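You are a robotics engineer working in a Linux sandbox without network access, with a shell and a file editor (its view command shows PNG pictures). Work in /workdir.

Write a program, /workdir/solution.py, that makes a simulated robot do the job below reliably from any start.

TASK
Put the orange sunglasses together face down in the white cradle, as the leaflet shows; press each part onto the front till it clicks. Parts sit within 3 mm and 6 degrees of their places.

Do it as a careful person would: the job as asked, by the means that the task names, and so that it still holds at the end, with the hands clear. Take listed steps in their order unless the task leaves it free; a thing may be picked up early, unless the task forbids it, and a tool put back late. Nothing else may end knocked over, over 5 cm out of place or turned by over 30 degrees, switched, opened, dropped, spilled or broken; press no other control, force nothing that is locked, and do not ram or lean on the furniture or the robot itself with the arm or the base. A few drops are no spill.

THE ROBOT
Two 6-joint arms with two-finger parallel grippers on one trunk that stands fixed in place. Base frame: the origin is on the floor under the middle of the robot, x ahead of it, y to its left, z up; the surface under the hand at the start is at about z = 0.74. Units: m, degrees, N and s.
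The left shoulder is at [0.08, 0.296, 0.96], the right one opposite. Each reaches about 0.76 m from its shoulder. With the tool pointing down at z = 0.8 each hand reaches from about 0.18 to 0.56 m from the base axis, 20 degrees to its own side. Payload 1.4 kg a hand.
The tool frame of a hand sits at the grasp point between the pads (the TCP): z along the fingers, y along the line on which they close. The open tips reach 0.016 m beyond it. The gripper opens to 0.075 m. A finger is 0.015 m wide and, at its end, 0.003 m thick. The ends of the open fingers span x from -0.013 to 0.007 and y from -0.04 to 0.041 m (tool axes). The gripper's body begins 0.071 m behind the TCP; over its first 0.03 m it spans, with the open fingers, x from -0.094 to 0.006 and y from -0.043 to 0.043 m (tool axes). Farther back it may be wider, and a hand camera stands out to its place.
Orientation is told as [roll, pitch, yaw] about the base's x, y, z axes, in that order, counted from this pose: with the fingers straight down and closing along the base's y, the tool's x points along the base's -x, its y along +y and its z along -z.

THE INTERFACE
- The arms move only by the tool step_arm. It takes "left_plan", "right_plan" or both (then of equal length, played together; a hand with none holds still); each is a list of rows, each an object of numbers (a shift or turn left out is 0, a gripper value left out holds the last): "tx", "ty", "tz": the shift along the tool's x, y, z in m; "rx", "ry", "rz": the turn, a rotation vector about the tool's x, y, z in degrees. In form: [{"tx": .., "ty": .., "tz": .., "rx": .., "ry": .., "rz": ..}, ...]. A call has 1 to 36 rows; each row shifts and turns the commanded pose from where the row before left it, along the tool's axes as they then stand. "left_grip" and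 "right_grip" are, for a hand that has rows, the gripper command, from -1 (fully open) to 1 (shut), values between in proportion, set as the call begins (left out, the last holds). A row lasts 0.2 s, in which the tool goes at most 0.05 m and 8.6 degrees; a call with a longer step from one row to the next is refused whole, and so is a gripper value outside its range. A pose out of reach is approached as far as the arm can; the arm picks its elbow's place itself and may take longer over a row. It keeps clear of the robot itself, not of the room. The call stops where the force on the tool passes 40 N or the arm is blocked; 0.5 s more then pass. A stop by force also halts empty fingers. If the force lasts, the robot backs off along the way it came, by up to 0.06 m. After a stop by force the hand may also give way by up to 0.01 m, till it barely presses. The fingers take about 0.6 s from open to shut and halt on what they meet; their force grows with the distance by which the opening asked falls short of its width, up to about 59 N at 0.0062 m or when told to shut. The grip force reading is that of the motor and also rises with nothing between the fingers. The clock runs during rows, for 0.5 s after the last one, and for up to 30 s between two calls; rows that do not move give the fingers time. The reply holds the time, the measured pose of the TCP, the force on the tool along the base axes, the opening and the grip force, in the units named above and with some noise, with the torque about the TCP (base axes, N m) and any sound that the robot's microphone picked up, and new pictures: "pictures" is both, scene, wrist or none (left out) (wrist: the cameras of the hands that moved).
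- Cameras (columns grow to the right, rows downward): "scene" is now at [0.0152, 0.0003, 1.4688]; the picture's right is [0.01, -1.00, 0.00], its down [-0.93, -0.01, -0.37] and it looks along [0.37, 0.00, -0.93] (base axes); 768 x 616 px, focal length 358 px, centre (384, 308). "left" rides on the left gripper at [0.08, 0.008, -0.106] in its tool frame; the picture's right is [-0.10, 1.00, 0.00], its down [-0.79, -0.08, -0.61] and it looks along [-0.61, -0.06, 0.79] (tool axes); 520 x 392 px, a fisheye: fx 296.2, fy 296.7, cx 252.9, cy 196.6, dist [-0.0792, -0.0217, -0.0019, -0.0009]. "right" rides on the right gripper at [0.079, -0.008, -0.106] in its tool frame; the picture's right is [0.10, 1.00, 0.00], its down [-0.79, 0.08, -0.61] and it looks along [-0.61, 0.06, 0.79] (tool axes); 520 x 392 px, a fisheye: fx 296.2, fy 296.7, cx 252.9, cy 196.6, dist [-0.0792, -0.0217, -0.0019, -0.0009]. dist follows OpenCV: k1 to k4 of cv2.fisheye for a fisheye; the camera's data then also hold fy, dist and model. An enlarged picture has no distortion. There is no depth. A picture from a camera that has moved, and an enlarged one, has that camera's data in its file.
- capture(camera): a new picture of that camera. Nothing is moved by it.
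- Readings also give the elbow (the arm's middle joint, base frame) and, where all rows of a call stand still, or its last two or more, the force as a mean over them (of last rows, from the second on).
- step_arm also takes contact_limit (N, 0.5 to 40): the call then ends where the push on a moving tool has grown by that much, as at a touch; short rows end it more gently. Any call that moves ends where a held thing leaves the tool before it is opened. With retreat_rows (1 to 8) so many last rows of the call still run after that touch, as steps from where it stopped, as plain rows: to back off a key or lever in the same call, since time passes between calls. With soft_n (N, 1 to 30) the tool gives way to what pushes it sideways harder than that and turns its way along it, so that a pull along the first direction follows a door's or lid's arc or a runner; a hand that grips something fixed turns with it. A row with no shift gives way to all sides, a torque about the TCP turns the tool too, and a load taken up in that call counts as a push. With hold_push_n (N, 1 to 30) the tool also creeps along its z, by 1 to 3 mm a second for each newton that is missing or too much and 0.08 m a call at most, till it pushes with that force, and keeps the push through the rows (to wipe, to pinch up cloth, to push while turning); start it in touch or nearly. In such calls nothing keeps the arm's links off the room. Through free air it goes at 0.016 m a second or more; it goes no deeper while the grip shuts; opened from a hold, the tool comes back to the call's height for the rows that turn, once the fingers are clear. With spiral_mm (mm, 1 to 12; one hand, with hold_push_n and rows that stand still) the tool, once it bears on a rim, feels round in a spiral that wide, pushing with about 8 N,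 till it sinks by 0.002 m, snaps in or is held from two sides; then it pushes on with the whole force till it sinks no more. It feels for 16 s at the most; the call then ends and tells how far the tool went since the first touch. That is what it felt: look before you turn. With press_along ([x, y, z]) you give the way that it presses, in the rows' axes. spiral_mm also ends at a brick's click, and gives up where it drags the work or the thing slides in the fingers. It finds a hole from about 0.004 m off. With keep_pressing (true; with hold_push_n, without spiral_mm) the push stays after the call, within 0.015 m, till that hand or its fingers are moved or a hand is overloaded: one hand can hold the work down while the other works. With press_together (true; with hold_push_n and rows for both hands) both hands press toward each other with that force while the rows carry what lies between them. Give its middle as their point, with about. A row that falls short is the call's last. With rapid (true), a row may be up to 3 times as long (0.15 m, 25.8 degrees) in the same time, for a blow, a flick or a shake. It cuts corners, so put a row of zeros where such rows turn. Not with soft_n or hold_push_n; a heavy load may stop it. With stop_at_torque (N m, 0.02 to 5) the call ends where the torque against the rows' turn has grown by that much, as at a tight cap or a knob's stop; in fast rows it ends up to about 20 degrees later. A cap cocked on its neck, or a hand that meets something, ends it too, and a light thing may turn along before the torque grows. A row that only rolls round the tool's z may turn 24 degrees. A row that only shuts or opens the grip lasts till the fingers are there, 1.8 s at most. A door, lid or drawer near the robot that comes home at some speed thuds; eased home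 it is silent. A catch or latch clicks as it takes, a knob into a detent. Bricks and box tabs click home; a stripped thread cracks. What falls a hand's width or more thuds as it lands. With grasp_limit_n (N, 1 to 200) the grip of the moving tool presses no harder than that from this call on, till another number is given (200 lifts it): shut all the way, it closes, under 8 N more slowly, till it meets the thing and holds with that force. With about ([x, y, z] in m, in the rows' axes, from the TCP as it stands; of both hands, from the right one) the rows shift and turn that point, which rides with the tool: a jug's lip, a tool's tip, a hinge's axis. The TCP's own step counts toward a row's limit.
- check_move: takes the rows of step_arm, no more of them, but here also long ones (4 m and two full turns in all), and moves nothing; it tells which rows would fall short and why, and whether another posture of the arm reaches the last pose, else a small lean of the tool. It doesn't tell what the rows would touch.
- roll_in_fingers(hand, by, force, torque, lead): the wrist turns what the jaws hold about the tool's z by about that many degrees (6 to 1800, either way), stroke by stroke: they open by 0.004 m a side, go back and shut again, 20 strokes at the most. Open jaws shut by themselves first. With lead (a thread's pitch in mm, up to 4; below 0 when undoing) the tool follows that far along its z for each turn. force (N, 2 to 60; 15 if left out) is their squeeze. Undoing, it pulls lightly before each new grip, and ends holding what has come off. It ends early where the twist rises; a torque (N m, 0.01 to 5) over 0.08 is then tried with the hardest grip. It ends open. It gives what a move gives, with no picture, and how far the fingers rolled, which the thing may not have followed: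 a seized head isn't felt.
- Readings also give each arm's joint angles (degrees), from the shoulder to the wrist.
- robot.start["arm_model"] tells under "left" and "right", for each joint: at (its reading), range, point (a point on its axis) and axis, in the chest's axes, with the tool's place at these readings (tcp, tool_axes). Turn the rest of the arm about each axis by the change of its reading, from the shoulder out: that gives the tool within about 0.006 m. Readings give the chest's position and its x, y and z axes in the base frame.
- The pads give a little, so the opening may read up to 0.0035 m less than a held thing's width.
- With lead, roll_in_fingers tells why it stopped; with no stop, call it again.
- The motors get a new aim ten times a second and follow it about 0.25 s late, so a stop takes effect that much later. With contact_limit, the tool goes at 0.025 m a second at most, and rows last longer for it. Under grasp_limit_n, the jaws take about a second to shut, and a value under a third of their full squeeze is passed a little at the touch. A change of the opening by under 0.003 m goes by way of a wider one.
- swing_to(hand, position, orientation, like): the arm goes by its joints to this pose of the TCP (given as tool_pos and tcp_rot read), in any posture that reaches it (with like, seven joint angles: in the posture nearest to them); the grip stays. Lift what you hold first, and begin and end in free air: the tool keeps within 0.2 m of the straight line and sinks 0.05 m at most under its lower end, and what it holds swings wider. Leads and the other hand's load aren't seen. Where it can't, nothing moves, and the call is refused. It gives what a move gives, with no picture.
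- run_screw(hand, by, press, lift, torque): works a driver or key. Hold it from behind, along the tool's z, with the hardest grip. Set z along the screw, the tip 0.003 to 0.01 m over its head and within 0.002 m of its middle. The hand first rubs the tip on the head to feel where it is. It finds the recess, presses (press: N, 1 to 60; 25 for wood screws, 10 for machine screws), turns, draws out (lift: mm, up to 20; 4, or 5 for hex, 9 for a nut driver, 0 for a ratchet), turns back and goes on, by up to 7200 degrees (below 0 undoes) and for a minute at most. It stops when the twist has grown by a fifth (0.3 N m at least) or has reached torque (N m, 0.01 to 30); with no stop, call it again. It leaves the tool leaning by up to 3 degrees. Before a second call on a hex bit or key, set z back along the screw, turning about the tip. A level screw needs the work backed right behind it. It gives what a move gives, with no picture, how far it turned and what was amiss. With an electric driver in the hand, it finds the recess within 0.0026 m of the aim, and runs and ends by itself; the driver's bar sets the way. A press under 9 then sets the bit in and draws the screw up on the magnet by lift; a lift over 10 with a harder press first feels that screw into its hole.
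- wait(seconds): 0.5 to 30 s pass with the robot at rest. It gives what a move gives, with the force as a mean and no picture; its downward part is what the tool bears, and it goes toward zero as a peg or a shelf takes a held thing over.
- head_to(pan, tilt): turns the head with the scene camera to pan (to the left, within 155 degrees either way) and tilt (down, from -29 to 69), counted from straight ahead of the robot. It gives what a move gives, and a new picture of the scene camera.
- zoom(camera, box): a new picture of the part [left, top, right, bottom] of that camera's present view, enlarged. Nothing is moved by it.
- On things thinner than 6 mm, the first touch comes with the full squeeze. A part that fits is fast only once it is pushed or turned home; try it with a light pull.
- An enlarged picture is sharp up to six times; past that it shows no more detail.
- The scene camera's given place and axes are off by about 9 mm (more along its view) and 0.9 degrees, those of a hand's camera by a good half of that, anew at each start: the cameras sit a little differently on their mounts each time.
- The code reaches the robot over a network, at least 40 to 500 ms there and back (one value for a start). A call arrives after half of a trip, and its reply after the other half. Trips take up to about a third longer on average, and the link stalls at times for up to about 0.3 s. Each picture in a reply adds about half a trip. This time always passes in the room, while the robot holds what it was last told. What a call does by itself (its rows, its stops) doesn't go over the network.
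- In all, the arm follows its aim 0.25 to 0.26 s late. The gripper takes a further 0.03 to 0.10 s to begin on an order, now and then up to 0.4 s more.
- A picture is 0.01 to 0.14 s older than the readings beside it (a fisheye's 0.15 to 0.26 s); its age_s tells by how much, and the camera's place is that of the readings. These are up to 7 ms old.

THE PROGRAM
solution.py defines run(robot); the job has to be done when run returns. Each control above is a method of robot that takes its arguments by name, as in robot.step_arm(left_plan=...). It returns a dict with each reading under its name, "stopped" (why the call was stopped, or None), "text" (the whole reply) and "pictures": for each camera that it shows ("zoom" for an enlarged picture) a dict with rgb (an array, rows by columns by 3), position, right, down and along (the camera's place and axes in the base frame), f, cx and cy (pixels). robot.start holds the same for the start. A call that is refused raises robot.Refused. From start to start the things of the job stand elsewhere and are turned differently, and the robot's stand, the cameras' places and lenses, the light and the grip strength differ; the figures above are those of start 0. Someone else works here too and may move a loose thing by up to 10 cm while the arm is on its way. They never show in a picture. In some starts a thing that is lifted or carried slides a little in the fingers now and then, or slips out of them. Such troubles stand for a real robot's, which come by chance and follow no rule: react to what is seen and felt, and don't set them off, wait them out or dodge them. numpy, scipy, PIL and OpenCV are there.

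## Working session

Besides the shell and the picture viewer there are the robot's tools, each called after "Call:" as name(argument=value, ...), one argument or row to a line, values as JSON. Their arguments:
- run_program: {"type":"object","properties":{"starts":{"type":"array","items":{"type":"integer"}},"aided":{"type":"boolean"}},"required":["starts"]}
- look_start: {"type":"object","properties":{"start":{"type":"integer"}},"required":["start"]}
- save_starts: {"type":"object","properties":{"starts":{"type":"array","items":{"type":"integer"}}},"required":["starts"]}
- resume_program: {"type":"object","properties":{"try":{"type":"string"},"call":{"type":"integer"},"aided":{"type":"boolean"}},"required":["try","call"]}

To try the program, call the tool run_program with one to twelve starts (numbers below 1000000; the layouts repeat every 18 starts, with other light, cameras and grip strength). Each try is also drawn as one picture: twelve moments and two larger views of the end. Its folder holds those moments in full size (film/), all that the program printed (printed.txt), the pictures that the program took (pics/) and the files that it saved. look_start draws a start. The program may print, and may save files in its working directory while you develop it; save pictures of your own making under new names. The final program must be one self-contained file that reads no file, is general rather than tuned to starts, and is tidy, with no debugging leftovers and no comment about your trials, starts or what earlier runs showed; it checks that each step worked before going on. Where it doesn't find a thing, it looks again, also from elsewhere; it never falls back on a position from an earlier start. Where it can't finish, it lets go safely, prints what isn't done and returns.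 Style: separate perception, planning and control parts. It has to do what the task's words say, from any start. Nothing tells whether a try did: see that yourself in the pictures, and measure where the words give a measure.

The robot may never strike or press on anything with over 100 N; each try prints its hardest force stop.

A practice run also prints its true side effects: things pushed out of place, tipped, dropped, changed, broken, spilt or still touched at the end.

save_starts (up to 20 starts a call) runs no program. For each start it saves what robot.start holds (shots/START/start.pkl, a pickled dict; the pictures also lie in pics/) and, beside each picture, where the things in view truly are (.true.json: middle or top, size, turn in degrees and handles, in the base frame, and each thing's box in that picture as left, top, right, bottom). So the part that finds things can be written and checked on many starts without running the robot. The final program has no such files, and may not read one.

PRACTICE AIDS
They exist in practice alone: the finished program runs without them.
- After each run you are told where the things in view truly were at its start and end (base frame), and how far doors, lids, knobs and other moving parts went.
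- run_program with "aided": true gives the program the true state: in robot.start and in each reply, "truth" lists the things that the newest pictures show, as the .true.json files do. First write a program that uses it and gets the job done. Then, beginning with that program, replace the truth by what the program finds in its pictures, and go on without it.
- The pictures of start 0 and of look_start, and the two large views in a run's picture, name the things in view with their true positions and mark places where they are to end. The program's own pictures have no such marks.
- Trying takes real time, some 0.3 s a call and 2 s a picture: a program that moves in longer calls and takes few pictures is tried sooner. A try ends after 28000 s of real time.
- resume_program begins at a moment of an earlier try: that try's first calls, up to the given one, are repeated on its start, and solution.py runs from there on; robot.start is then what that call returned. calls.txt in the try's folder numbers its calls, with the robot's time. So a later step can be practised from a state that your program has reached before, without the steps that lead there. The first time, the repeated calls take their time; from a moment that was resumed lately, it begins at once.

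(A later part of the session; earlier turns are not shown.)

```bash
cd /workdir && cat src/20_track.py src/30_scene.py
```

```text
# ======================================================================================
# Perception: pictures, and fitting a shape to them
# ======================================================================================

GREY = 130.0  # pictures are balanced so that the table has this level in each colour


def creaminess(red, green, blue):
    warmth = cv2.GaussianBlur((red - blue) / (red + blue + 10), (0, 0), 1.3)
    return 8 * np.minimum(warmth, 0.1) - 2.5 * np.maximum(warmth - 0.2, 0)


TONES = {  # each is high on a thing of that colour and low around it
    "orange": lambda r, g, b: np.maximum((r - b) / (r + b + 20), 0),
    "green": lambda r, g, b: 1.5 * np.maximum((g - r) / (g + r + 20), -0.05),
    "black": lambda r, g, b: -0.5 * np.log(r + g + b + 25),
    "white": lambda r, g, b: 0.8 * np.log(g + 2 * b + 40),
    "cream": creaminess,
}
EDGE_WEIGHT = 0.3  # neighbouring edge points err together, so each counts for less than one
SWELL = 0.00015


class View:
    """A picture with its camera's data."""

    def __init__(self, picture, balance=1.0):
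        self.rgb = np.float32(picture["rgb"] * np.asarray(balance))
        self.size = self.rgb.shape[1::-1]
        axes = np.array([picture["right"], picture["down"], picture["along"]]).T
        self.camera = pose(Rotation.from_matrix(axes).as_matrix(), picture["position"])
        self.focal = picture["f"]
        self.scale = np.array([picture["f"], picture.get("fy", picture["f"])])
        self.fisheye = picture.get("dist") if picture.get("model") == "fisheye" else None
        self.centre = np.array([picture["cx"], picture["cy"]]) - (0.5 if self.fisheye is None else 0.78)
        self._tones = {}

    def tone(self, name):
        if name not in self._tones:
            smooth = cv2.GaussianBlur(self.rgb, (0, 0), 0.7)
            self._tones[name] = TONES[name](*cv2.split(smooth)).astype(np.float32)
        return self._tones[name]

    def project(self, points):
        """Pixels of points that are given in the camera's frame."""
        if self.fisheye is None:
            return self.centre + self.scale * points[..., :2] / np.maximum(points[..., 2:], 0.005)
        radius = np.linalg.norm(points[..., :2], axis=-1, keepdims=True)
        angle = np.minimum(np.arctan2(radius, points[..., 2:]), 1.3)
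        bent = angle * np.polyval(np.r_[self.fisheye[::-1], 1], angle ** 2)
        return self.centre + self.scale * points[..., :2] * bent / np.maximum(radius, 1e-9)

    def project_edges(self, points, normals):
        """Pixels of contour points, and the directions across the contour there."""
        pixels = self.project(points)
        along = unit(self.project(points + 1e-4 * np.cross(normals, unit(points))) - pixels)
        across = along[:, ::-1] * [1, -1]
        outward = self.project(points + 1e-4 * normals) - pixels
        return pixels, across * np.sign(np.sum(across * outward, 1))[:, None]

    def ray(self, pixel):
        """The direction, in the camera's frame, in which a pixel looks."""
        flat = (np.asarray(pixel, float) - self.centre) / self.scale
        if self.fisheye is None:
            return unit(np.r_[flat, 1.0])
        angles = np.linspace(0, 1.3, 131)
        bent = angles * np.polyval(np.r_[self.fisheye[::-1], 1], angles ** 2)
        angle = np.interp(np.linalg.norm(flat), bent, angles)
        return np.r_[unit(flat) * np.sin(angle), np.cos(angle)]

    def on_plane(self, pixels, height):
        """Where the rays through pixels meet a level plane, in the base frame."""
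        rays = np.array([self.ray(pixel) for pixel in np.reshape(pixels, (-1, 2))]) @ self.camera[:3, :3].T
        return self.camera[:3, 3] + rays * (height - self.camera[2, 3]) / np.minimum(rays[:, 2:], -0.05)

    def box_around(self, points, margin, least):
        """A square part of the picture that holds points of the camera's frame."""
        pixels = np.clip(self.project(points), 0, self.size)
        low, high = pixels.min(0), pixels.max(0)
        half = max((high - low).max() / 2 + margin * self.focal / np.linalg.norm(points.mean(0)), least / 2)
        half = min(half, min(self.size) / 2)
        middle = np.clip((low + high) / 2, half, np.array(self.size) - half)
        return [float(value) for value in np.r_[middle - half, middle + half]]

    def balance(self):
        """The gains that would turn the table in this picture grey."""
        grid = np.stack(np.meshgrid(np.linspace(0.3, 0.55, 25), np.linspace(-0.3, 0.3, 60), TABLE_Z), -1)
        pixels = self.project(apply(inverse(self.camera), grid.reshape(-1, 3)))
        colours = self.lookup(cv2.blur(self.rgb, (3, 3)), pixels[self.contains(pixels, 20)])
        light = colours.sum(1)
        plain = colours[np.abs(light / np.median(light) - 1) < 0.15]
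        return GREY * 3 / np.median(light) / np.median(plain / plain.mean(1, keepdims=True), 0)

    def contains(self, pixels, margin=0):
        return np.all((pixels >= margin) & (pixels <= np.array(self.size) - 1 - margin), axis=-1)

    def lookup(self, image, pixels):
        column, row = np.clip(np.round(pixels), 0, np.array(self.size) - 1).astype(int).T
        return image[row, column]


def widened(mask, pixels):
    return cv2.dilate(mask, cv2.getStructuringElement(cv2.MORPH_ELLIPSE, (2 * int(pixels) + 1,) * 2))


def profiles(image, pixels, across, reach):
    """The image along short lines that cross a contour from within."""
    steps = np.arange(-reach, reach + 1, dtype=np.float32)[None, :, None]
    total = 0
    for side in (-1.2, 0.0, 1.2):
        grid = ((pixels + side * across[:, ::-1] * [1, -1])[:, None] + steps * across[:, None]).astype(np.float32)
        total = total + cv2.remap(image, grid, None, cv2.INTER_LINEAR, borderMode=cv2.BORDER_REPLICATE)
    return total / 3


def find_edges(view, tone, pixels, across, reach):
    """How far outward of each contour point the picture's edge lies, and how strong it is."""
    line = profiles(view.tone(tone), pixels, across, reach + 2)
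    drop = line[:, :-2] - line[:, 2:]
    steps = np.arange(-reach, reach + 1)
    peaks = np.where((drop[:, 1:-1] >= drop[:, :-2]) & (drop[:, 1:-1] >= drop[:, 2:]), drop[:, 1:-1], 0)
    best = np.argmax(peaks * np.exp(-0.5 * (steps / reach) ** 2), 1)
    strength = np.maximum(peaks[np.arange(len(best)), best], 0)
    offset = steps[best].astype(float)
    colours = profiles(view.rgb, pixels + across * offset[:, None], across, 3)
    contrast = colours[:, :2].mean(1) - colours[:, -2:].mean(1)
    slope = np.maximum(np.einsum("nsc,nc->ns", colours[:, :-1] - colours[:, 1:], contrast), 0) ** 2
    offset += slope @ np.arange(-2.5, 3) / np.maximum(slope.sum(1), 1e-6)
    return offset, strength


class Fit:
    """A shape's pose in a camera's frame, with how well the pictures bear it out."""

    def __init__(self, place, support=0.0, count=0, information=np.zeros((6, 6))):
        self.place, self.support, self.count, self.information = place, support, count, information


def match_contour(shape, view, place, hidden, reach, swell):
    """Edge offsets (pixels), their weights, and their derivatives by the shape's motion and swelling."""
    chosen = shape.contour(view, place, hidden)
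    if len(chosen) == 0:
        return np.zeros(0), np.zeros(0), np.zeros((0, 7))
    points, normals = shape.contour_points(place, chosen)
    points = points + swell * normals
    pixels, across = view.project_edges(points, normals)
    offset, strength = find_edges(view, shape.tone, pixels, across, reach)
    gain = np.sum((view.project(points + 1e-4 * normals) - pixels) * across, 1) / 1e-4
    local = normals @ place[:3, :3]
    slopes = np.c_[local, np.cross(shape.points[chosen], local), np.ones(len(chosen))] * gain[:, None]
    return offset, np.clip(strength / 0.12, 0, 1) * (strength > 0.025), slopes


def refine(sights, place, prior, slack, reaches=(8, 5, 3, 3, 2)):
    """Moves a thing till its contour lies on the edges in pictures that were taken from one spot.

    Each sight is a shape, a view and a mask of what is hidden in it. The pose is drawn toward
    prior within slack: three lengths and three angles (radians) in the thing's frame. Blur and
    glare make things look a little fatter or leaner, so each sight may also swell.
    """
    pull = np.diag(np.r_[slack, [SWELL] * len(sights)] ** -2.0)
    swells = np.zeros(len(sights))
    for reach in reaches:
        matches = [match_contour(shape, view, place, hidden, reach, swell)
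                   for (shape, view, hidden), swell in zip(sights, swells)]
        offset, trust, slopes = (np.concatenate(column) for column in zip(*matches))
        owners = np.repeat(np.eye(len(sights)), [len(match[0]) for match in matches], 0)
        slopes = np.c_[slopes[:, :6], slopes[:, 6:] * owners]
        drift, step = np.r_[to_twist(inverse(place) @ prior), -swells], np.zeros(len(pull))
        for width in (reach, reach / 2, reach / 3, reach / 4):
            weight = EDGE_WEIGHT * trust / (1 + ((offset - slopes @ step) / width) ** 2) ** 2 / max(1, reach / 3)
            information = slopes.T @ (slopes * weight[:, None])
            step = np.linalg.solve(information + pull, slopes.T @ (weight * offset) + pull @ drift)
        place = place @ from_twist(step[:6])
        swells = np.clip(swells + step[6:], -3 * SWELL, 3 * SWELL)
    agreeing = (np.abs(offset - slopes @ step) < 1.3) & (trust > 0)
    fit = Fit(place, agreeing.sum() / max(len(offset), 1), int(agreeing.sum()), information[:6, :6])
    note(None, fit, swells)
    return fit


def turned_about_middle(shape, yaw):
    return shift(*shape.middle) @ turn("z", yaw) @ shift(*-shape.middle)


def search(shape, view, place, span, yaws=(0,), hidden=None, keep=1):
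    """The best poses when the shape slides over the picture by up to span pixels and turns."""
    shrink = max(1.0, span / 30)
    tone = view.tone(shape.tone)
    tone = cv2.resize(cv2.GaussianBlur(tone, (0, 0), 0.6 * shrink), None, fx=1 / shrink, fy=1 / shrink,
                      interpolation=cv2.INTER_AREA)
    slope = np.dstack(np.gradient(tone)[::-1])
    slope /= np.linalg.norm(slope, axis=2, keepdims=True) + 0.04
    cells = int(np.ceil(span / shrink))
    slope = np.pad(slope, ((cells + 1, cells + 1), (cells + 1, cells + 1), (0, 0)))
    found = []
    for yaw in yaws:
        turned = place @ turned_about_middle(shape, yaw)
        chosen = shape.contour(view, turned, hidden)
        chosen = chosen[::max(1, len(chosen) // 120)]
        if len(chosen) < 8:
            continue
        pixels, across = view.project_edges(*shape.contour_points(turned, chosen))
        corners = np.round((pixels + 0.5) / shrink + 0.5).astype(int)
        score = -sum(slope[row:row + 2 * cells + 1, column:column + 2 * cells + 1] @ normal
                     for (column, row), normal in zip(corners, across.astype(np.float32))) / len(chosen)
        moved = (np.array(np.unravel_index(np.argmax(score), score.shape))[::-1] - cells) * shrink
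        middle = apply(turned, shape.middle)
        swing = np.cross(unit(middle), view.ray(view.project(middle) + moved))
        found.append((score.max(), from_twist(np.r_[0, 0, 0, swing]) @ turned))
    return [candidate for _, candidate in sorted(found, key=lambda item: -item[0])[:keep]]


def acquire(sights, place, span, yaws, slack, keep=3, level=False):
    """The best fit within span (metres) of a pose, at any of these turns about its z.

    A level thing is sought in the pose's own plane, another at the pose's distance.
    """
    shape, view, hidden = sights[0]
    middle = apply(place, shape.middle)
    fits = []
    for candidate in search(shape, view, place, span * view.focal / np.linalg.norm(middle), yaws, hidden, keep):
        moved = apply(candidate, shape.middle)
        if level:
            moved *= (middle @ place[:3, 2]) / (moved @ place[:3, 2])
        turned = place @ turn("z", yaw_of(inverse(place) @ candidate) * (len(yaws) > 1))
        prior = shift(*moved) @ pose(turned[:3, :3]) @ shift(*-shape.middle)
        fits.append(refine(sights, prior, prior, slack, (16, 12, 8, 5, 3, 3, 2)))
    return max(fits, key=lambda fit: fit.support * fit.count, default=Fit(place))


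def acquire_part(kind, sights, place, span, yaws, slack, level=False):
    """As acquire; but if a part fits poorly as it is thought to lie, it is tried tilted every way."""
    best = acquire(sights, place, span, yaws, slack, level=level)
    if kind.tilt and 0.15 < best.support < 0.8:
        middle, needed = shift(*kind.shape.middle), max(0.62, best.support + 0.12)
        slack = np.r_[slack[:2], slack[2] * kind.tilt / 5, [np.radians(kind.tilt)] * 2, slack[5]]
        for axis, side in product("xy", SIDES):
            tilted = place @ middle @ turn(axis, side * kind.tilt) @ inverse(middle)
            fit = acquire(sights, tilted, span, yaws, slack, keep=2)
            best, needed = (fit, fit.support) if fit.support > needed else (best, needed)
    return best

# ======================================================================================
# Perception: finding the things with the scene camera
# ======================================================================================

WORK_AREA = np.array([[0.08, -0.62], [0.85, 0.58]])
HEAD_POSES = [(0, 57), (22, 55), (-22, 55), (0, 45), (0, 67)]  # pan and tilt
CELL = 0.004


def without_big_blobs(mask):
    """What is left of a mask once its broad patches are cut out; it parts small things from big neighbours."""
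    filled = np.zeros(mask.shape, np.uint8)
    outlines = cv2.findContours(np.uint8(mask), cv2.RETR_EXTERNAL, cv2.CHAIN_APPROX_SIMPLE)[0]
    cv2.drawContours(filled, outlines, -1, 1, -1)
    broad = widened(1 - widened(1 - filled, 7), 8)
    return mask & (broad == 0)


def colour_masks(view):
    """Masks of each tone, from strict to lenient."""
    red, green, blue = cv2.split(cv2.GaussianBlur(view.rgb, (0, 0), 0.6) / np.float32(GREY))
    light = (red + green + blue) / 3
    around = cv2.medianBlur(np.clip(light * 100, 1, 255).astype(np.uint8), 61) / 100
    warmth = (red - blue) / (red + blue + 0.1)
    greenness = (green - red) / (green + red + 0.1)
    smooth = cv2.GaussianBlur(light, (0, 0), 1.2)
    flat = np.hypot(*np.gradient(smooth)) < 0.02 * around
    plain = np.maximum(np.abs(cv2.blur(warmth, (5, 5))), np.abs(cv2.blur(greenness, (5, 5)))) < 0.06
    white = [(light > level * around) & (warmth < 0.15) for level in (1.2, 1.12, 1.06)]
    return {"bare": flat & plain & (np.abs(smooth - around) < 0.12 * around) & (around > 0.55),
            "orange": [warmth > level for level in (0.5, 0.35, 0.2, 0.1)],
            "green": [greenness > level for level in (0.25, 0.12)],
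            "black": [(light < level * around) & (greenness < 0.12) & (warmth < 0.2) for level in (0.45, 0.65)],
            "white": white,
            "cream": [without_big_blobs(mask) for mask in white],
            "paper": [(light > 0.9) & (warmth < 0.15) & (cv2.GaussianBlur(warmth, (0, 0), 1.5) > level)
                      for level in (0.025, 0.015, 0.035)]}


def hulls(mask, least_area):
    outlines = cv2.findContours(mask.astype(np.uint8), cv2.RETR_EXTERNAL, cv2.CHAIN_APPROX_SIMPLE)[0]
    found = [cv2.convexHull(outline) for outline in outlines]
    return sorted((hull for hull in found if cv2.contourArea(hull) >= least_area), key=cv2.contourArea)[::-1]


def extent(points):
    """The middle, the length and width, and the heading of the least rectangle round points."""
    middle, size, heading = cv2.minAreaRect(np.float32(points[:, :2] / MM))
    return np.array(middle) * MM, np.sort(size)[::-1] * MM, heading + 90 * (size[1] > size[0])


def in_work_area(point):
    return bool(np.all((point[:2] > WORK_AREA[0]) & (point[:2] < WORK_AREA[1])))


def find_leaflet(view, masks):
    """The pose of the leaflet's foot, with y pointing behind it, and its outline in the picture."""
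    for mask in masks["paper"]:
        for hull in hulls(cv2.morphologyEx(mask.astype(np.uint8), cv2.MORPH_OPEN, np.ones((5, 5))), 4000):
            corners = view.on_plane(cv2.approxPolyDP(hull, 0.03 * cv2.arcLength(hull, True), True), TABLE_Z)
            near = corners[np.argsort(corners[:, 0])[:2]]
            left, right = near[np.argsort(-near[:, 1])]
            if abs(np.linalg.norm(right - left) - LEAFLET_WIDTH) < 0.04 and in_work_area((left + right) / 2):
                heading = np.degrees(np.arctan2(*(right - left)[1::-1]))
                return shift(*(left + right) / 2) @ turn("z", heading), hull
    return None, None


def size_seen(view, kind, place, height):
    """The length and width of a thing's outline when that is cast on a level plane."""
    pixels = view.project(apply(inverse(view.camera) @ place, kind.shape.points[::4]))
    return extent(view.on_plane(cv2.convexHull(np.float32(pixels)), height))[1]


def bare_share(masks, hull, margin=22):
    """How much bare table there is round an outline."""
    left, top, width, height = cv2.boundingRect(hull)
    return masks["bare"][max(0, top - margin):top + height + margin, max(0, left - margin):left + width + margin].mean()


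def candidates(view, masks, kind, height):
    """Level poses at which a blob has about this kind's colour and size, the likeliest first."""
    middle_z = height + kind.shape.middle[2]
    rated = []
    for mask in masks[kind.shape.tone]:
        for hull in hulls(mask, 8):
            middle, size, heading = extent(view.on_plane(hull, middle_z))
            place = shift(*middle, middle_z) @ turn("z", heading) @ shift(*-kind.shape.middle)
            if in_work_area(middle):
                misfit = min(np.abs(np.log((size + 0.012) / (size_seen(view, kind, option, middle_z) + 0.01))) @ [1.5, 1]
                             for option in (place, place @ turned_about_middle(kind.shape, 90)))
                if misfit < 0.9:
                    rated.append((misfit + 2 * max(0.0, 0.4 - bare_share(masks, hull)), place))
    return [place for _, place in sorted(rated, key=lambda item: item[0])]


def middle_of(kind, place):
    return apply(place, kind.shape.middle)


class Scene:
    """What the head's camera sees of the table."""

    def __init__(self, robot):
        self.robot = robot
        self.view = self.balance = self.masks = self.leaflet = self.leaflet_outline = None

    def look(self, pan, tilt):
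        picture = self.robot.head_to(pan=pan, tilt=tilt)["pictures"]["scene"]
        self.balance = View(picture).balance()
        self.view = View(picture, self.balance)
        self.masks = colour_masks(self.view)
        leaflet, self.leaflet_outline = find_leaflet(self.view, self.masks)
        self.leaflet = self.leaflet if leaflet is None else leaflet

    def printed(self, point):
        """Whether what seems to be at a point is a picture on the leaflet."""
        if self.leaflet_outline is None:
            return False
        pixel = self.view.project(apply(inverse(self.view.camera), point))
        _, behind, above = apply(inverse(self.leaflet), point)
        return (cv2.pointPolygonTest(self.leaflet_outline, tuple(map(float, pixel)), False) > 0
                and behind > above * LEAFLET_DEPTH / 2 / LEAFLET_HEIGHT - 0.01)

    def shows(self, kind, place):
        """Whether the picture has a kind's colour where such a thing is thought to be."""
        pixels = self.view.project(apply(inverse(self.view.camera) @ place, kind.shape.points))
        return self.view.lookup(widened(np.uint8(self.masks[kind.shape.tone][-1]), 3), pixels).mean() > 0.8

    def chart(self, height):
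        """A grid of points at a height, and for each whether bare table is seen in its direction."""
        grid = np.stack(np.meshgrid(np.arange(0.1, 0.75, CELL), np.arange(-0.5, 0.5, CELL), height), -1)[:, :, 0]
        pixels = self.view.project(apply(inverse(self.view.camera), grid.reshape(-1, 3)))
        bare = self.view.lookup(self.masks["bare"], pixels) & self.view.contains(pixels, 4)
        return grid, np.uint8(bare).reshape(grid.shape[:2])

    def free_spots(self, radius, count=10):
        """Points on the table, well spread, with nothing but bare table within a radius."""
        grid, bare = self.chart(TABLE_Z)
        room = CELL * cv2.distanceTransform(np.pad(bare, 1), cv2.DIST_L2, 5)[1:-1, 1:-1]
        spots = []
        for point in sorted(grid[room > radius], key=lambda point: np.hypot(point[0] - 0.36, 0.5 * point[1])):
            if len(spots) < count and all(np.linalg.norm(point - spot) > 0.06 for spot in spots):
                spots.append(point)
        return spots

    def clutter(self, kind, place):
        """Points on the tops of the low things that stand round a part."""
        grid, bare = self.chart(CRADLE.rests[0])
        points = grid[widened(bare, 2) == 0]
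        points = points[np.linalg.norm(points - place[:3, 3], axis=1) < 0.16]
        to_camera = inverse(self.view.camera)
        itself = widened(kind.shape.draw(self.view, to_camera @ place), 9)
        return points[self.view.lookup(itself, self.view.project(apply(to_camera, points))) == 0]

    def enlarge(self, points, margin):
        box = self.view.box_around(apply(inverse(self.view.camera), points), margin, 104)
        return View(self.robot.zoom(camera="scene", box=box)["pictures"]["zoom"], self.balance)

    def at_height(self, kind, place, height):
        """Where a thing that was seen at a pose would be if it rested at another height."""
        sight = middle_of(kind, place) - self.view.camera[:3, 3]
        return shift(*sight * (height - place[2, 3]) / sight[2]) @ place

    def in_line(self, point, others):
        """Whether any of the others is seen in nearly the same direction as a point."""
        camera = self.view.camera[:3, 3]
        return any(np.linalg.norm(np.cross(unit(point - camera), other - camera)) < 0.02 for other in others)

    def confirm(self, kind, guess):
        """The pose of a thing near a guess, by an enlarged picture, or None."""
        view = self.enlarge(apply(guess, kind.shape.points), 0.03)
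        fit = acquire_part(kind, [(kind.shape, view, None)], inverse(view.camera) @ guess, 0.025,
                           np.arange(0, kind.period, 7.5), (0.03, 0.03, 0.02, 0.015, 0.015, 0.3))
        if fit.support < 0.6:
            return None
        seen = view.camera @ fit.place
        if is_tilted(seen):
            height = np.mean(kind.rests) + 0.006 * (kind is BAR)
        else:
            height = min(kind.rests, key=lambda rest: abs(rest - seen[2, 3]) + 0.008 * (rest != kind.rests[0]))
            seen = levelled(seen)
        middle = view.on_plane(view.project(middle_of(kind, fit.place)), height + kind.shape.middle[2])[0]
        return pose(seen[:3, :3], middle) @ shift(*-kind.shape.middle)

    def find(self, kind, count=1, ignore=lambda point: False, spare_tries=4):
        """The poses of up to so many things of a kind."""
        found, tried = [], []
        for guess in candidates(self.view, self.masks, kind, kind.rests[0]):
            middle = middle_of(kind, guess)
            if len(found) == count or len(tried) >= count + spare_tries:
                break
            if self.printed(middle) or ignore(middle) or self.in_line(middle, tried):
                continue
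            tried.append(middle)
            place = self.confirm(kind, guess)
            if place is not None:
                middle = middle_of(kind, place)
                if not ignore(middle) and not self.in_line(middle, [middle_of(kind, other) for other in found]):
                    found.append(place)
        return found
```

```bash
cd /workdir && cat src/35_eye.py src/40_chain.py
```

```text
# ======================================================================================
# Perception: measuring with a hand's camera
# ======================================================================================

LEAST_FIELD = 0.075  # a closer look would show the shapes' flaws rather than more detail
FLAT = (0.002, 0.002, 1e-4, 1e-3, 1e-3, 0.03)  # the slack of a thing that can only slide on a plane


def find_shoulder(view, place):
    """How far below its supposed place a temple ends: the grey tang breaks the orange along its near edge."""
    heights = np.arange(0.035, -0.025, -0.0002)
    near = np.sign(inverse(place)[1, 3]) * 0.005
    line = np.c_[np.zeros_like(heights), np.full_like(heights, near), heights]
    tone = view.lookup(view.tone("orange"), view.project(apply(place, line)))
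    ends = heights[tone < 0.55 * np.median(tone[:80])]
    return -ends[0] if len(ends) else 0.0


class Work:
    """The cradle and what has been put together in it so far."""

    def __init__(self, cradle):
        self.cradle = cradle
        self.play = np.eye(4)  # how the front lies in the cradle
        self.done = []  # the steps whose parts are in

    def place_of(self, step):
        return self.cradle @ self.play @ step.seat

    def holds(self, point):
        """Whether a point lies over the cradle."""
        return bool(np.all(np.abs(apply(inverse(self.cradle), point)[:2]) < [0.088, 0.046]))

    def offset(self):
        """How far the ends of the front are from the middle of their play."""
        ends = np.outer(SIDES, [0.06, 0, 0])
        return np.abs(apply(self.play, ends) - ends).max()

    def sights(self, view, place, hidden):
        """Sights of the cradle, the front and its lenses, for the cradle at a pose in the camera's frame."""
        def covering(shapes, mask):
            drawn = np.zeros_like(mask)
            for shape, seat in shapes:
                shape.draw(view, place @ seat, drawn)
            return mask | widened(drawn, view.focal / 150)

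        if not self.done:
            return [(CRADLE.shape, view, hidden)]
        glazed = [np.sign(step.seat[0, 3]) for step in self.done if step.kind is LENS]
        front = front_shape([side for side in SIDES if side not in glazed], WALL_Z + 0.5, self.play)
        hidden = covering([(step.kind.shape, self.play @ step.seat) for step in self.done
                           if step.kind not in (FRONT, LENS)], hidden)
        walls = (CRADLE.shape, view, front.draw(view, place, hidden.copy()))
        if not glazed:
            return [walls, (front, view, hidden)]
        lenses, sockets = glazing_shape(glazed, self.play), Shape(socket_prisms(self.play), "orange", spacing=20)
        return [walls, (front, view, covering([(lenses, np.eye(4))], hidden)),
                (lenses, view, covering([(sockets, np.eye(4))], hidden))]


class Eye:
    """The camera of a hand."""

    def __init__(self, robot, hand):
        self.robot, self.hand = robot, hand
        self.optics = View(robot.start["pictures"][hand.side])
        self.given_mount = inverse(hand.read_tool) @ self.optics.camera
        self.mount = self.given_mount
        self.balance = 1.0

    def capture(self):
        return View(self.robot.capture(camera=self.hand.side)["pictures"][self.hand.side], self.balance)

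    def enlarge(self, points, margin):
        """An enlarged picture of points that are given in the base frame."""
        points = apply(inverse(self.camera), points)
        least = LEAST_FIELD * self.optics.focal / np.linalg.norm(points.mean(0))
        box = self.optics.box_around(points, margin, max(least, 80))
        return View(self.robot.zoom(camera=self.hand.side, box=box)["pictures"]["zoom"], self.balance)

    def balance_colours(self):
        self.balance = self.balance * self.capture().balance()

    @property
    def camera(self):
        return self.hand.tool @ self.mount

    def covered(self, view, load=None):
        """A mask of what the gripper hides, and the load in it."""
        tool = inverse(self.mount)
        mask = finger_shape(self.hand.opening + 0.0005, whole=True).draw(view, tool)
        if load:
            load.kind.whole.draw(view, tool @ load.place, mask)
        return widened(mask, 2 + view.focal / 200)

    def finger_sight(self):
        """An enlarged picture of the fingertips as they stand, with their roots masked."""
        given = inverse(self.given_mount)
        tips = np.array([[0.007, -0.042, 0.016], [0.007, 0.042, 0.016], [0.007, 0.0, -0.024]])
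        box = self.optics.box_around(apply(given, tips), 0.012, 80)
        view = View(self.robot.zoom(camera=self.hand.side, box=box)["pictures"]["zoom"])
        roots = np.zeros(view.size[::-1], np.uint8)
        roots[int(view.project(apply(given, tips[2]))[1]):] = 1
        return finger_shape(self.hand.opening), view, roots

    def calibrate(self, sights, least):
        """Finds how the camera sits on the hand from sights of the fingers; tells whether it did."""
        given = inverse(self.given_mount)
        slack = (0.004,) * 3 + (0.006,) * 3
        first = acquire(sights[:1], given, 0.016, (0,), slack)
        fit = refine(sights, first.place, given, slack, (14, 10, 8, 5, 3, 3, 2))
        note('calib', round(fit.support, 2), tw(given @ inverse(fit.place)))
        if fit.support > least:
            self.mount = inverse(fit.place)
        return fit.support > least

    def learn(self, fit, cradle):
        """Corrects the arm's model by a fit of the cradle."""
        seen = self.camera @ fit.place
        axes = np.kron(np.eye(2), seen[:3, :3])
        spread = np.array([0.003, 0.003, 0.002, 0.005, 0.005, 0.01])
        doubt = np.linalg.inv(fit.information / 10 + np.eye(6)) + np.diag(spread ** 2)
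        self.hand.chain.learn(self.hand.angles, seen, cradle, axes @ doubt @ axes.T)

    def locate(self, kind, expected, span, yaws=(0,)):
        """The pose of a loose part within span of where it is expected, or None. A big one's size tells its height."""
        view = self.enlarge(apply(expected, kind.shape.points), span + 0.008)
        tilt = np.radians(kind.tilt / 3) if is_tilted(expected) else 0.01
        slack = [0.02, 0.02, 0.0003 if kind in (PAD, TEMPLE) else 0.004, tilt, tilt, 0.02 if kind is TEMPLE else 0.3]
        sights, expected = [(kind.shape, view, self.covered(view))], inverse(self.camera) @ expected
        if span > 0.01:
            fit = acquire_part(kind, sights, expected, span, yaws, slack, level=True)
        else:
            fit = acquire(sights, expected, span, yaws, slack, level=True)
        if kind is TEMPLE:  # its long sides fit anywhere along it, so its two ends are sought far and wide
            slack[2] = 0.004 if span > 0.005 else 0.001
            prior = pose(fit.place[:3, :3], expected[:3, 3]) if is_tilted(self.camera @ fit.place) else expected
            by_ends = refine(sights, fit.place, prior, slack, (48, 32, 16, 8, 5, 3, 3, 2))
            fit = by_ends if by_ends.support > fit.support - 0.035 else fit
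        note('locate', round(fit.support, 2), fit.count, pw(self.camera @ fit.place))
        least = 0.55 if span > 0.01 else 0.33 if kind is PAD else 0.45  # colours fade in the hand's shadow
        return self.camera @ fit.place if fit.support > least and fit.count > 40 else None

    def fit_work(self, view, work, hidden, span, tilt):
        """The fit of the cradle with what is in it or, if that has moved, of its walls alone; or None.

        It corrects the arm's model, too.
        """
        expected = inverse(self.camera) @ work.cradle
        slack = (0.02, 0.02, 0.003 + span / 4, tilt, tilt, 0.2)
        yaws = (0,) if span < 0.02 else (-8, -4, 0, 4, 8)
        best = Fit(expected)
        for count in (3, 1) if work.done else (1,):
            if best.support < 0.7:
                sights = work.sights(view, expected, hidden)[:count]
                rough = acquire(sights[1:] + sights[:1], expected, span, yaws, slack, len(yaws) // 2 + 1).place
                fit = refine(work.sights(view, rough, hidden)[:count], rough, expected, slack, (4, 3, 2, 2))
                best = fit if fit.support > best.support and fit.count > 80 else best
        note(None, self, (round(best.support, 2), tw(inverse(expected) @ best.place)))
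        if best.support < 0.55:
            return None
        self.learn(best, work.cradle)
        return best

    def locate_work(self, work, span=0.012, tilt=0.015):
        """The pose of the front, or of its place in the empty cradle, as this hand sees it; or None."""
        view = self.capture()
        hidden = self.covered(view, self.hand.load)
        fit = self.fit_work(view, work, hidden, span, tilt)
        if fit is None or not work.done:
            return fit and self.camera @ fit.place
        sights = work.sights(view, fit.place, hidden)
        walls = refine(sights[:1], fit.place, fit.place, (0.002, 0.002, 0.001, 0.005, 0.005, 0.03), (4, 3, 2))
        front = refine(sights[1:], walls.place, walls.place, FLAT, (6, 4, 3, 2))
        if front.support < 0.5:
            front = acquire(sights[1:], walls.place, 0.02, (-8, -4, 0, 4, 8), FLAT, level=True)
        note(None, self, (*self.swells, round(walls.support, 2), round(front.support, 2)))
        if front.support < 0.5:
            return None
        place = front.place @ work.play
        work.play = levelled(inverse(walls.place) @ place)
        return self.camera @ place

    def inspect_front(self, work):
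        """The fits, in the cradle's frame, of the front if it lies flat and if it may lean; or None."""
        view = self.enlarge(apply(work.cradle, CRADLE.shape.points), 0.008)
        hidden = self.covered(view)
        cradle = self.fit_work(view, work, hidden, 0.012, 0.02)
        if cradle is None:
            return None
        sights = [(front_shape(above=WALL_Z + 0.5), view, hidden)]
        flat = acquire(sights, cradle.place, 0.008, (0,), FLAT, level=True)
        leaning = refine(sights, flat.place, flat.place, (0.003, 0.003, 0.003, 0.1, 0.1, 0.05))
        for fit in (flat, leaning):
            fit.place = inverse(cradle.place) @ fit.place
        return flat, leaning

    def measure_load(self, load, slide, swivel):
        """The fit, in the tool's frame, of the part in the fingers, which may have moved by about so much."""
        shape = load.kind.shape
        view = self.enlarge(apply(self.hand.tool @ load.place, shape.points[shape.points[:, 2] < 0.06]), 0.012)
        sights, expected = [(shape, view, self.covered(view))], inverse(self.mount) @ load.place
        if load.kind is TEMPLE:
            expected = expected @ shift(z=-find_shoulder(view, expected))
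        fit = refine(sights, expected, expected, load.slack(slide, swivel), (12, 8, 5, 3, 3, 2))
        for span, slack in ((0.008, load.slack(slide, swivel)), (0.015, load.slack([0.005] * 3, 0.2))):
            if fit.support < 0.7:
                moved = acquire(sights, expected, span, (0,), slack, keep=1)
                fit = moved if moved.support > fit.support + 0.15 else fit
        fit.place = self.mount @ fit.place
        return fit

# ======================================================================================
# Planning: the arm's kinematics
# ======================================================================================

JOINTS = [0, 1, 3, 4, 5, 6]  # the third of the seven readings is a dummy
JOINT_MARGIN, LEAST_ELBOW_BEND, EASY_ELBOW_BEND = 3.0, 22.0, 58.0
FARTHEST = 0.76


class Chain:
    """Forward and inverse kinematics of one arm, for many postures at a time.

    Its errors are what the hand camera has shown so far: an offset of each joint (radians)
    and a level shift between the arm and the scene camera (metres).
    """

    def __init__(self, start, side):
        model = start["arm_model"][side]
        chest = pose(np.array(start["chest axes"]).T, start["chest position"])
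        self.zero = np.array(model["at"])[JOINTS]
        self.limits = np.array(model["range"])[JOINTS].T + [[JOINT_MARGIN], [-JOINT_MARGIN]]
        self.limits[0, 2] = LEAST_ELBOW_BEND
        self.points = apply(chest, np.array(model["point"])[JOINTS])
        self.axes = unit(np.array(model["axis"])[JOINTS] @ chest[:3, :3].T)
        tool = chest @ pose(np.array(model["tool_axes"]).T, model["tcp"])
        self.tool = pose(Rotation.from_matrix(tool[:3, :3]).as_matrix(), tool[:3, 3])
        self.errors = np.zeros(8)
        self.doubt = np.diag(np.r_[np.radians([1, 1, 1.5, 3, 3, 3]), 0.015, 0.015] ** 2)

    def forward(self, angles, as_read=False):
        """Tool poses, and their twists per radian of each joint, for rows of joint angles."""
        angles = np.atleast_2d(angles)
        errors = self.errors * (not as_read)
        link = np.tile(shift(*errors[6:]), (len(angles), 1, 1))
        axes, points = [], []
        for axis, point, change in zip(self.axes, self.points, (np.radians(angles - self.zero) + errors[:6]).T):
            axes.append(link[:, :3, :3] @ axis)
            points.append(link[:, :3, :3] @ point + link[:, :3, 3])
            joint = np.tile(np.eye(4), (len(angles), 1, 1))
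            joint[:, :3, :3] = Rotation.from_rotvec(change[:, None] * axis).as_matrix()
            joint[:, :3, 3] = point - joint[:, :3, :3] @ point
            link = link @ joint
        tools = link @ self.tool
        axes, points = np.stack(axes, 1), np.stack(points, 1)
        jacobians = np.concatenate([np.cross(axes, tools[:, None, :3, 3] - points), axes], 2)
        return tools, jacobians.transpose(0, 2, 1)

    def solve(self, goals):
        """Joint angles for tool poses, and whether each pose is reached."""
        goals = np.reshape(goals, (-1, 4, 4))
        outward = goals[:, :2, 3] - self.points[0, :2]
        bearing = np.degrees(np.arctan2(outward[:, 1], outward[:, 0]))
        heading = np.degrees(np.arctan2(-goals[:, 0, 1], goals[:, 1, 1]))
        angles = np.tile([0.0, 35, 95, 45, 90, 0], (len(goals), 1))
        angles[:, [0, 5]] = np.c_[bearing, wrap(bearing - heading)] * self.axes[0, 2]
        angles, reached = np.clip(angles, *self.limits), np.zeros(len(goals), bool)
        active = np.flatnonzero(np.linalg.norm(outward, axis=1) < FARTHEST)
        for _ in range(30):
            if len(active) == 0:
                break
            tools, jacobians = self.forward(angles[active])
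            turns = Rotation.from_matrix(goals[active, :3, :3] @ tools[:, :3, :3].transpose(0, 2, 1)).as_rotvec()
            errors = np.c_[goals[active, :3, 3] - tools[:, :3, 3], turns]
            transposed = jacobians.transpose(0, 2, 1)
            steps = np.linalg.solve(transposed @ jacobians + 2e-5 * np.eye(6), transposed @ errors[..., None])
            steps = np.degrees(steps[..., 0])
            steps *= np.minimum(1, 20 / (np.abs(steps).max(1, keepdims=True) + 1e-9))
            angles[active] = np.clip(angles[active] + steps, *self.limits)
            reached[active] = np.abs(errors).max(1) < 3e-4
            active = active[~reached[active]]
        return angles, reached

    def correction(self, angles):
        """What turns the tool's pose as read into its true pose, near this posture."""
        return self.forward(angles)[0][0] @ inverse(self.forward(angles, as_read=True)[0][0])

    def learn(self, angles, seen, known, spread):
        """Updates the errors from a thing seen at one pose that is known, within spread, at another."""
        (tool,), (jacobian,) = self.forward(angles)
        jacobian[:3] += np.cross(jacobian[3:].T, seen[:3, 3] - tool[:3, 3]).T
        slopes = np.c_[jacobian, np.eye(6)[:, :2]]
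        miss = np.r_[known[:3, 3] - seen[:3, 3], rotation_vector(known @ inverse(seen))]
        expected = slopes @ self.doubt @ slopes.T + spread
        expected += np.diag(np.maximum(miss ** 2 / 4 - np.diag(expected), 0) * 20)  # disbelieves outliers
        gain = self.doubt @ slopes.T @ np.linalg.inv(expected)
        self.errors = self.errors + gain @ miss
        self.doubt = self.doubt - gain @ slopes @ self.doubt + np.diag([0.003] * 6 + [0.001] * 2) ** 2
```

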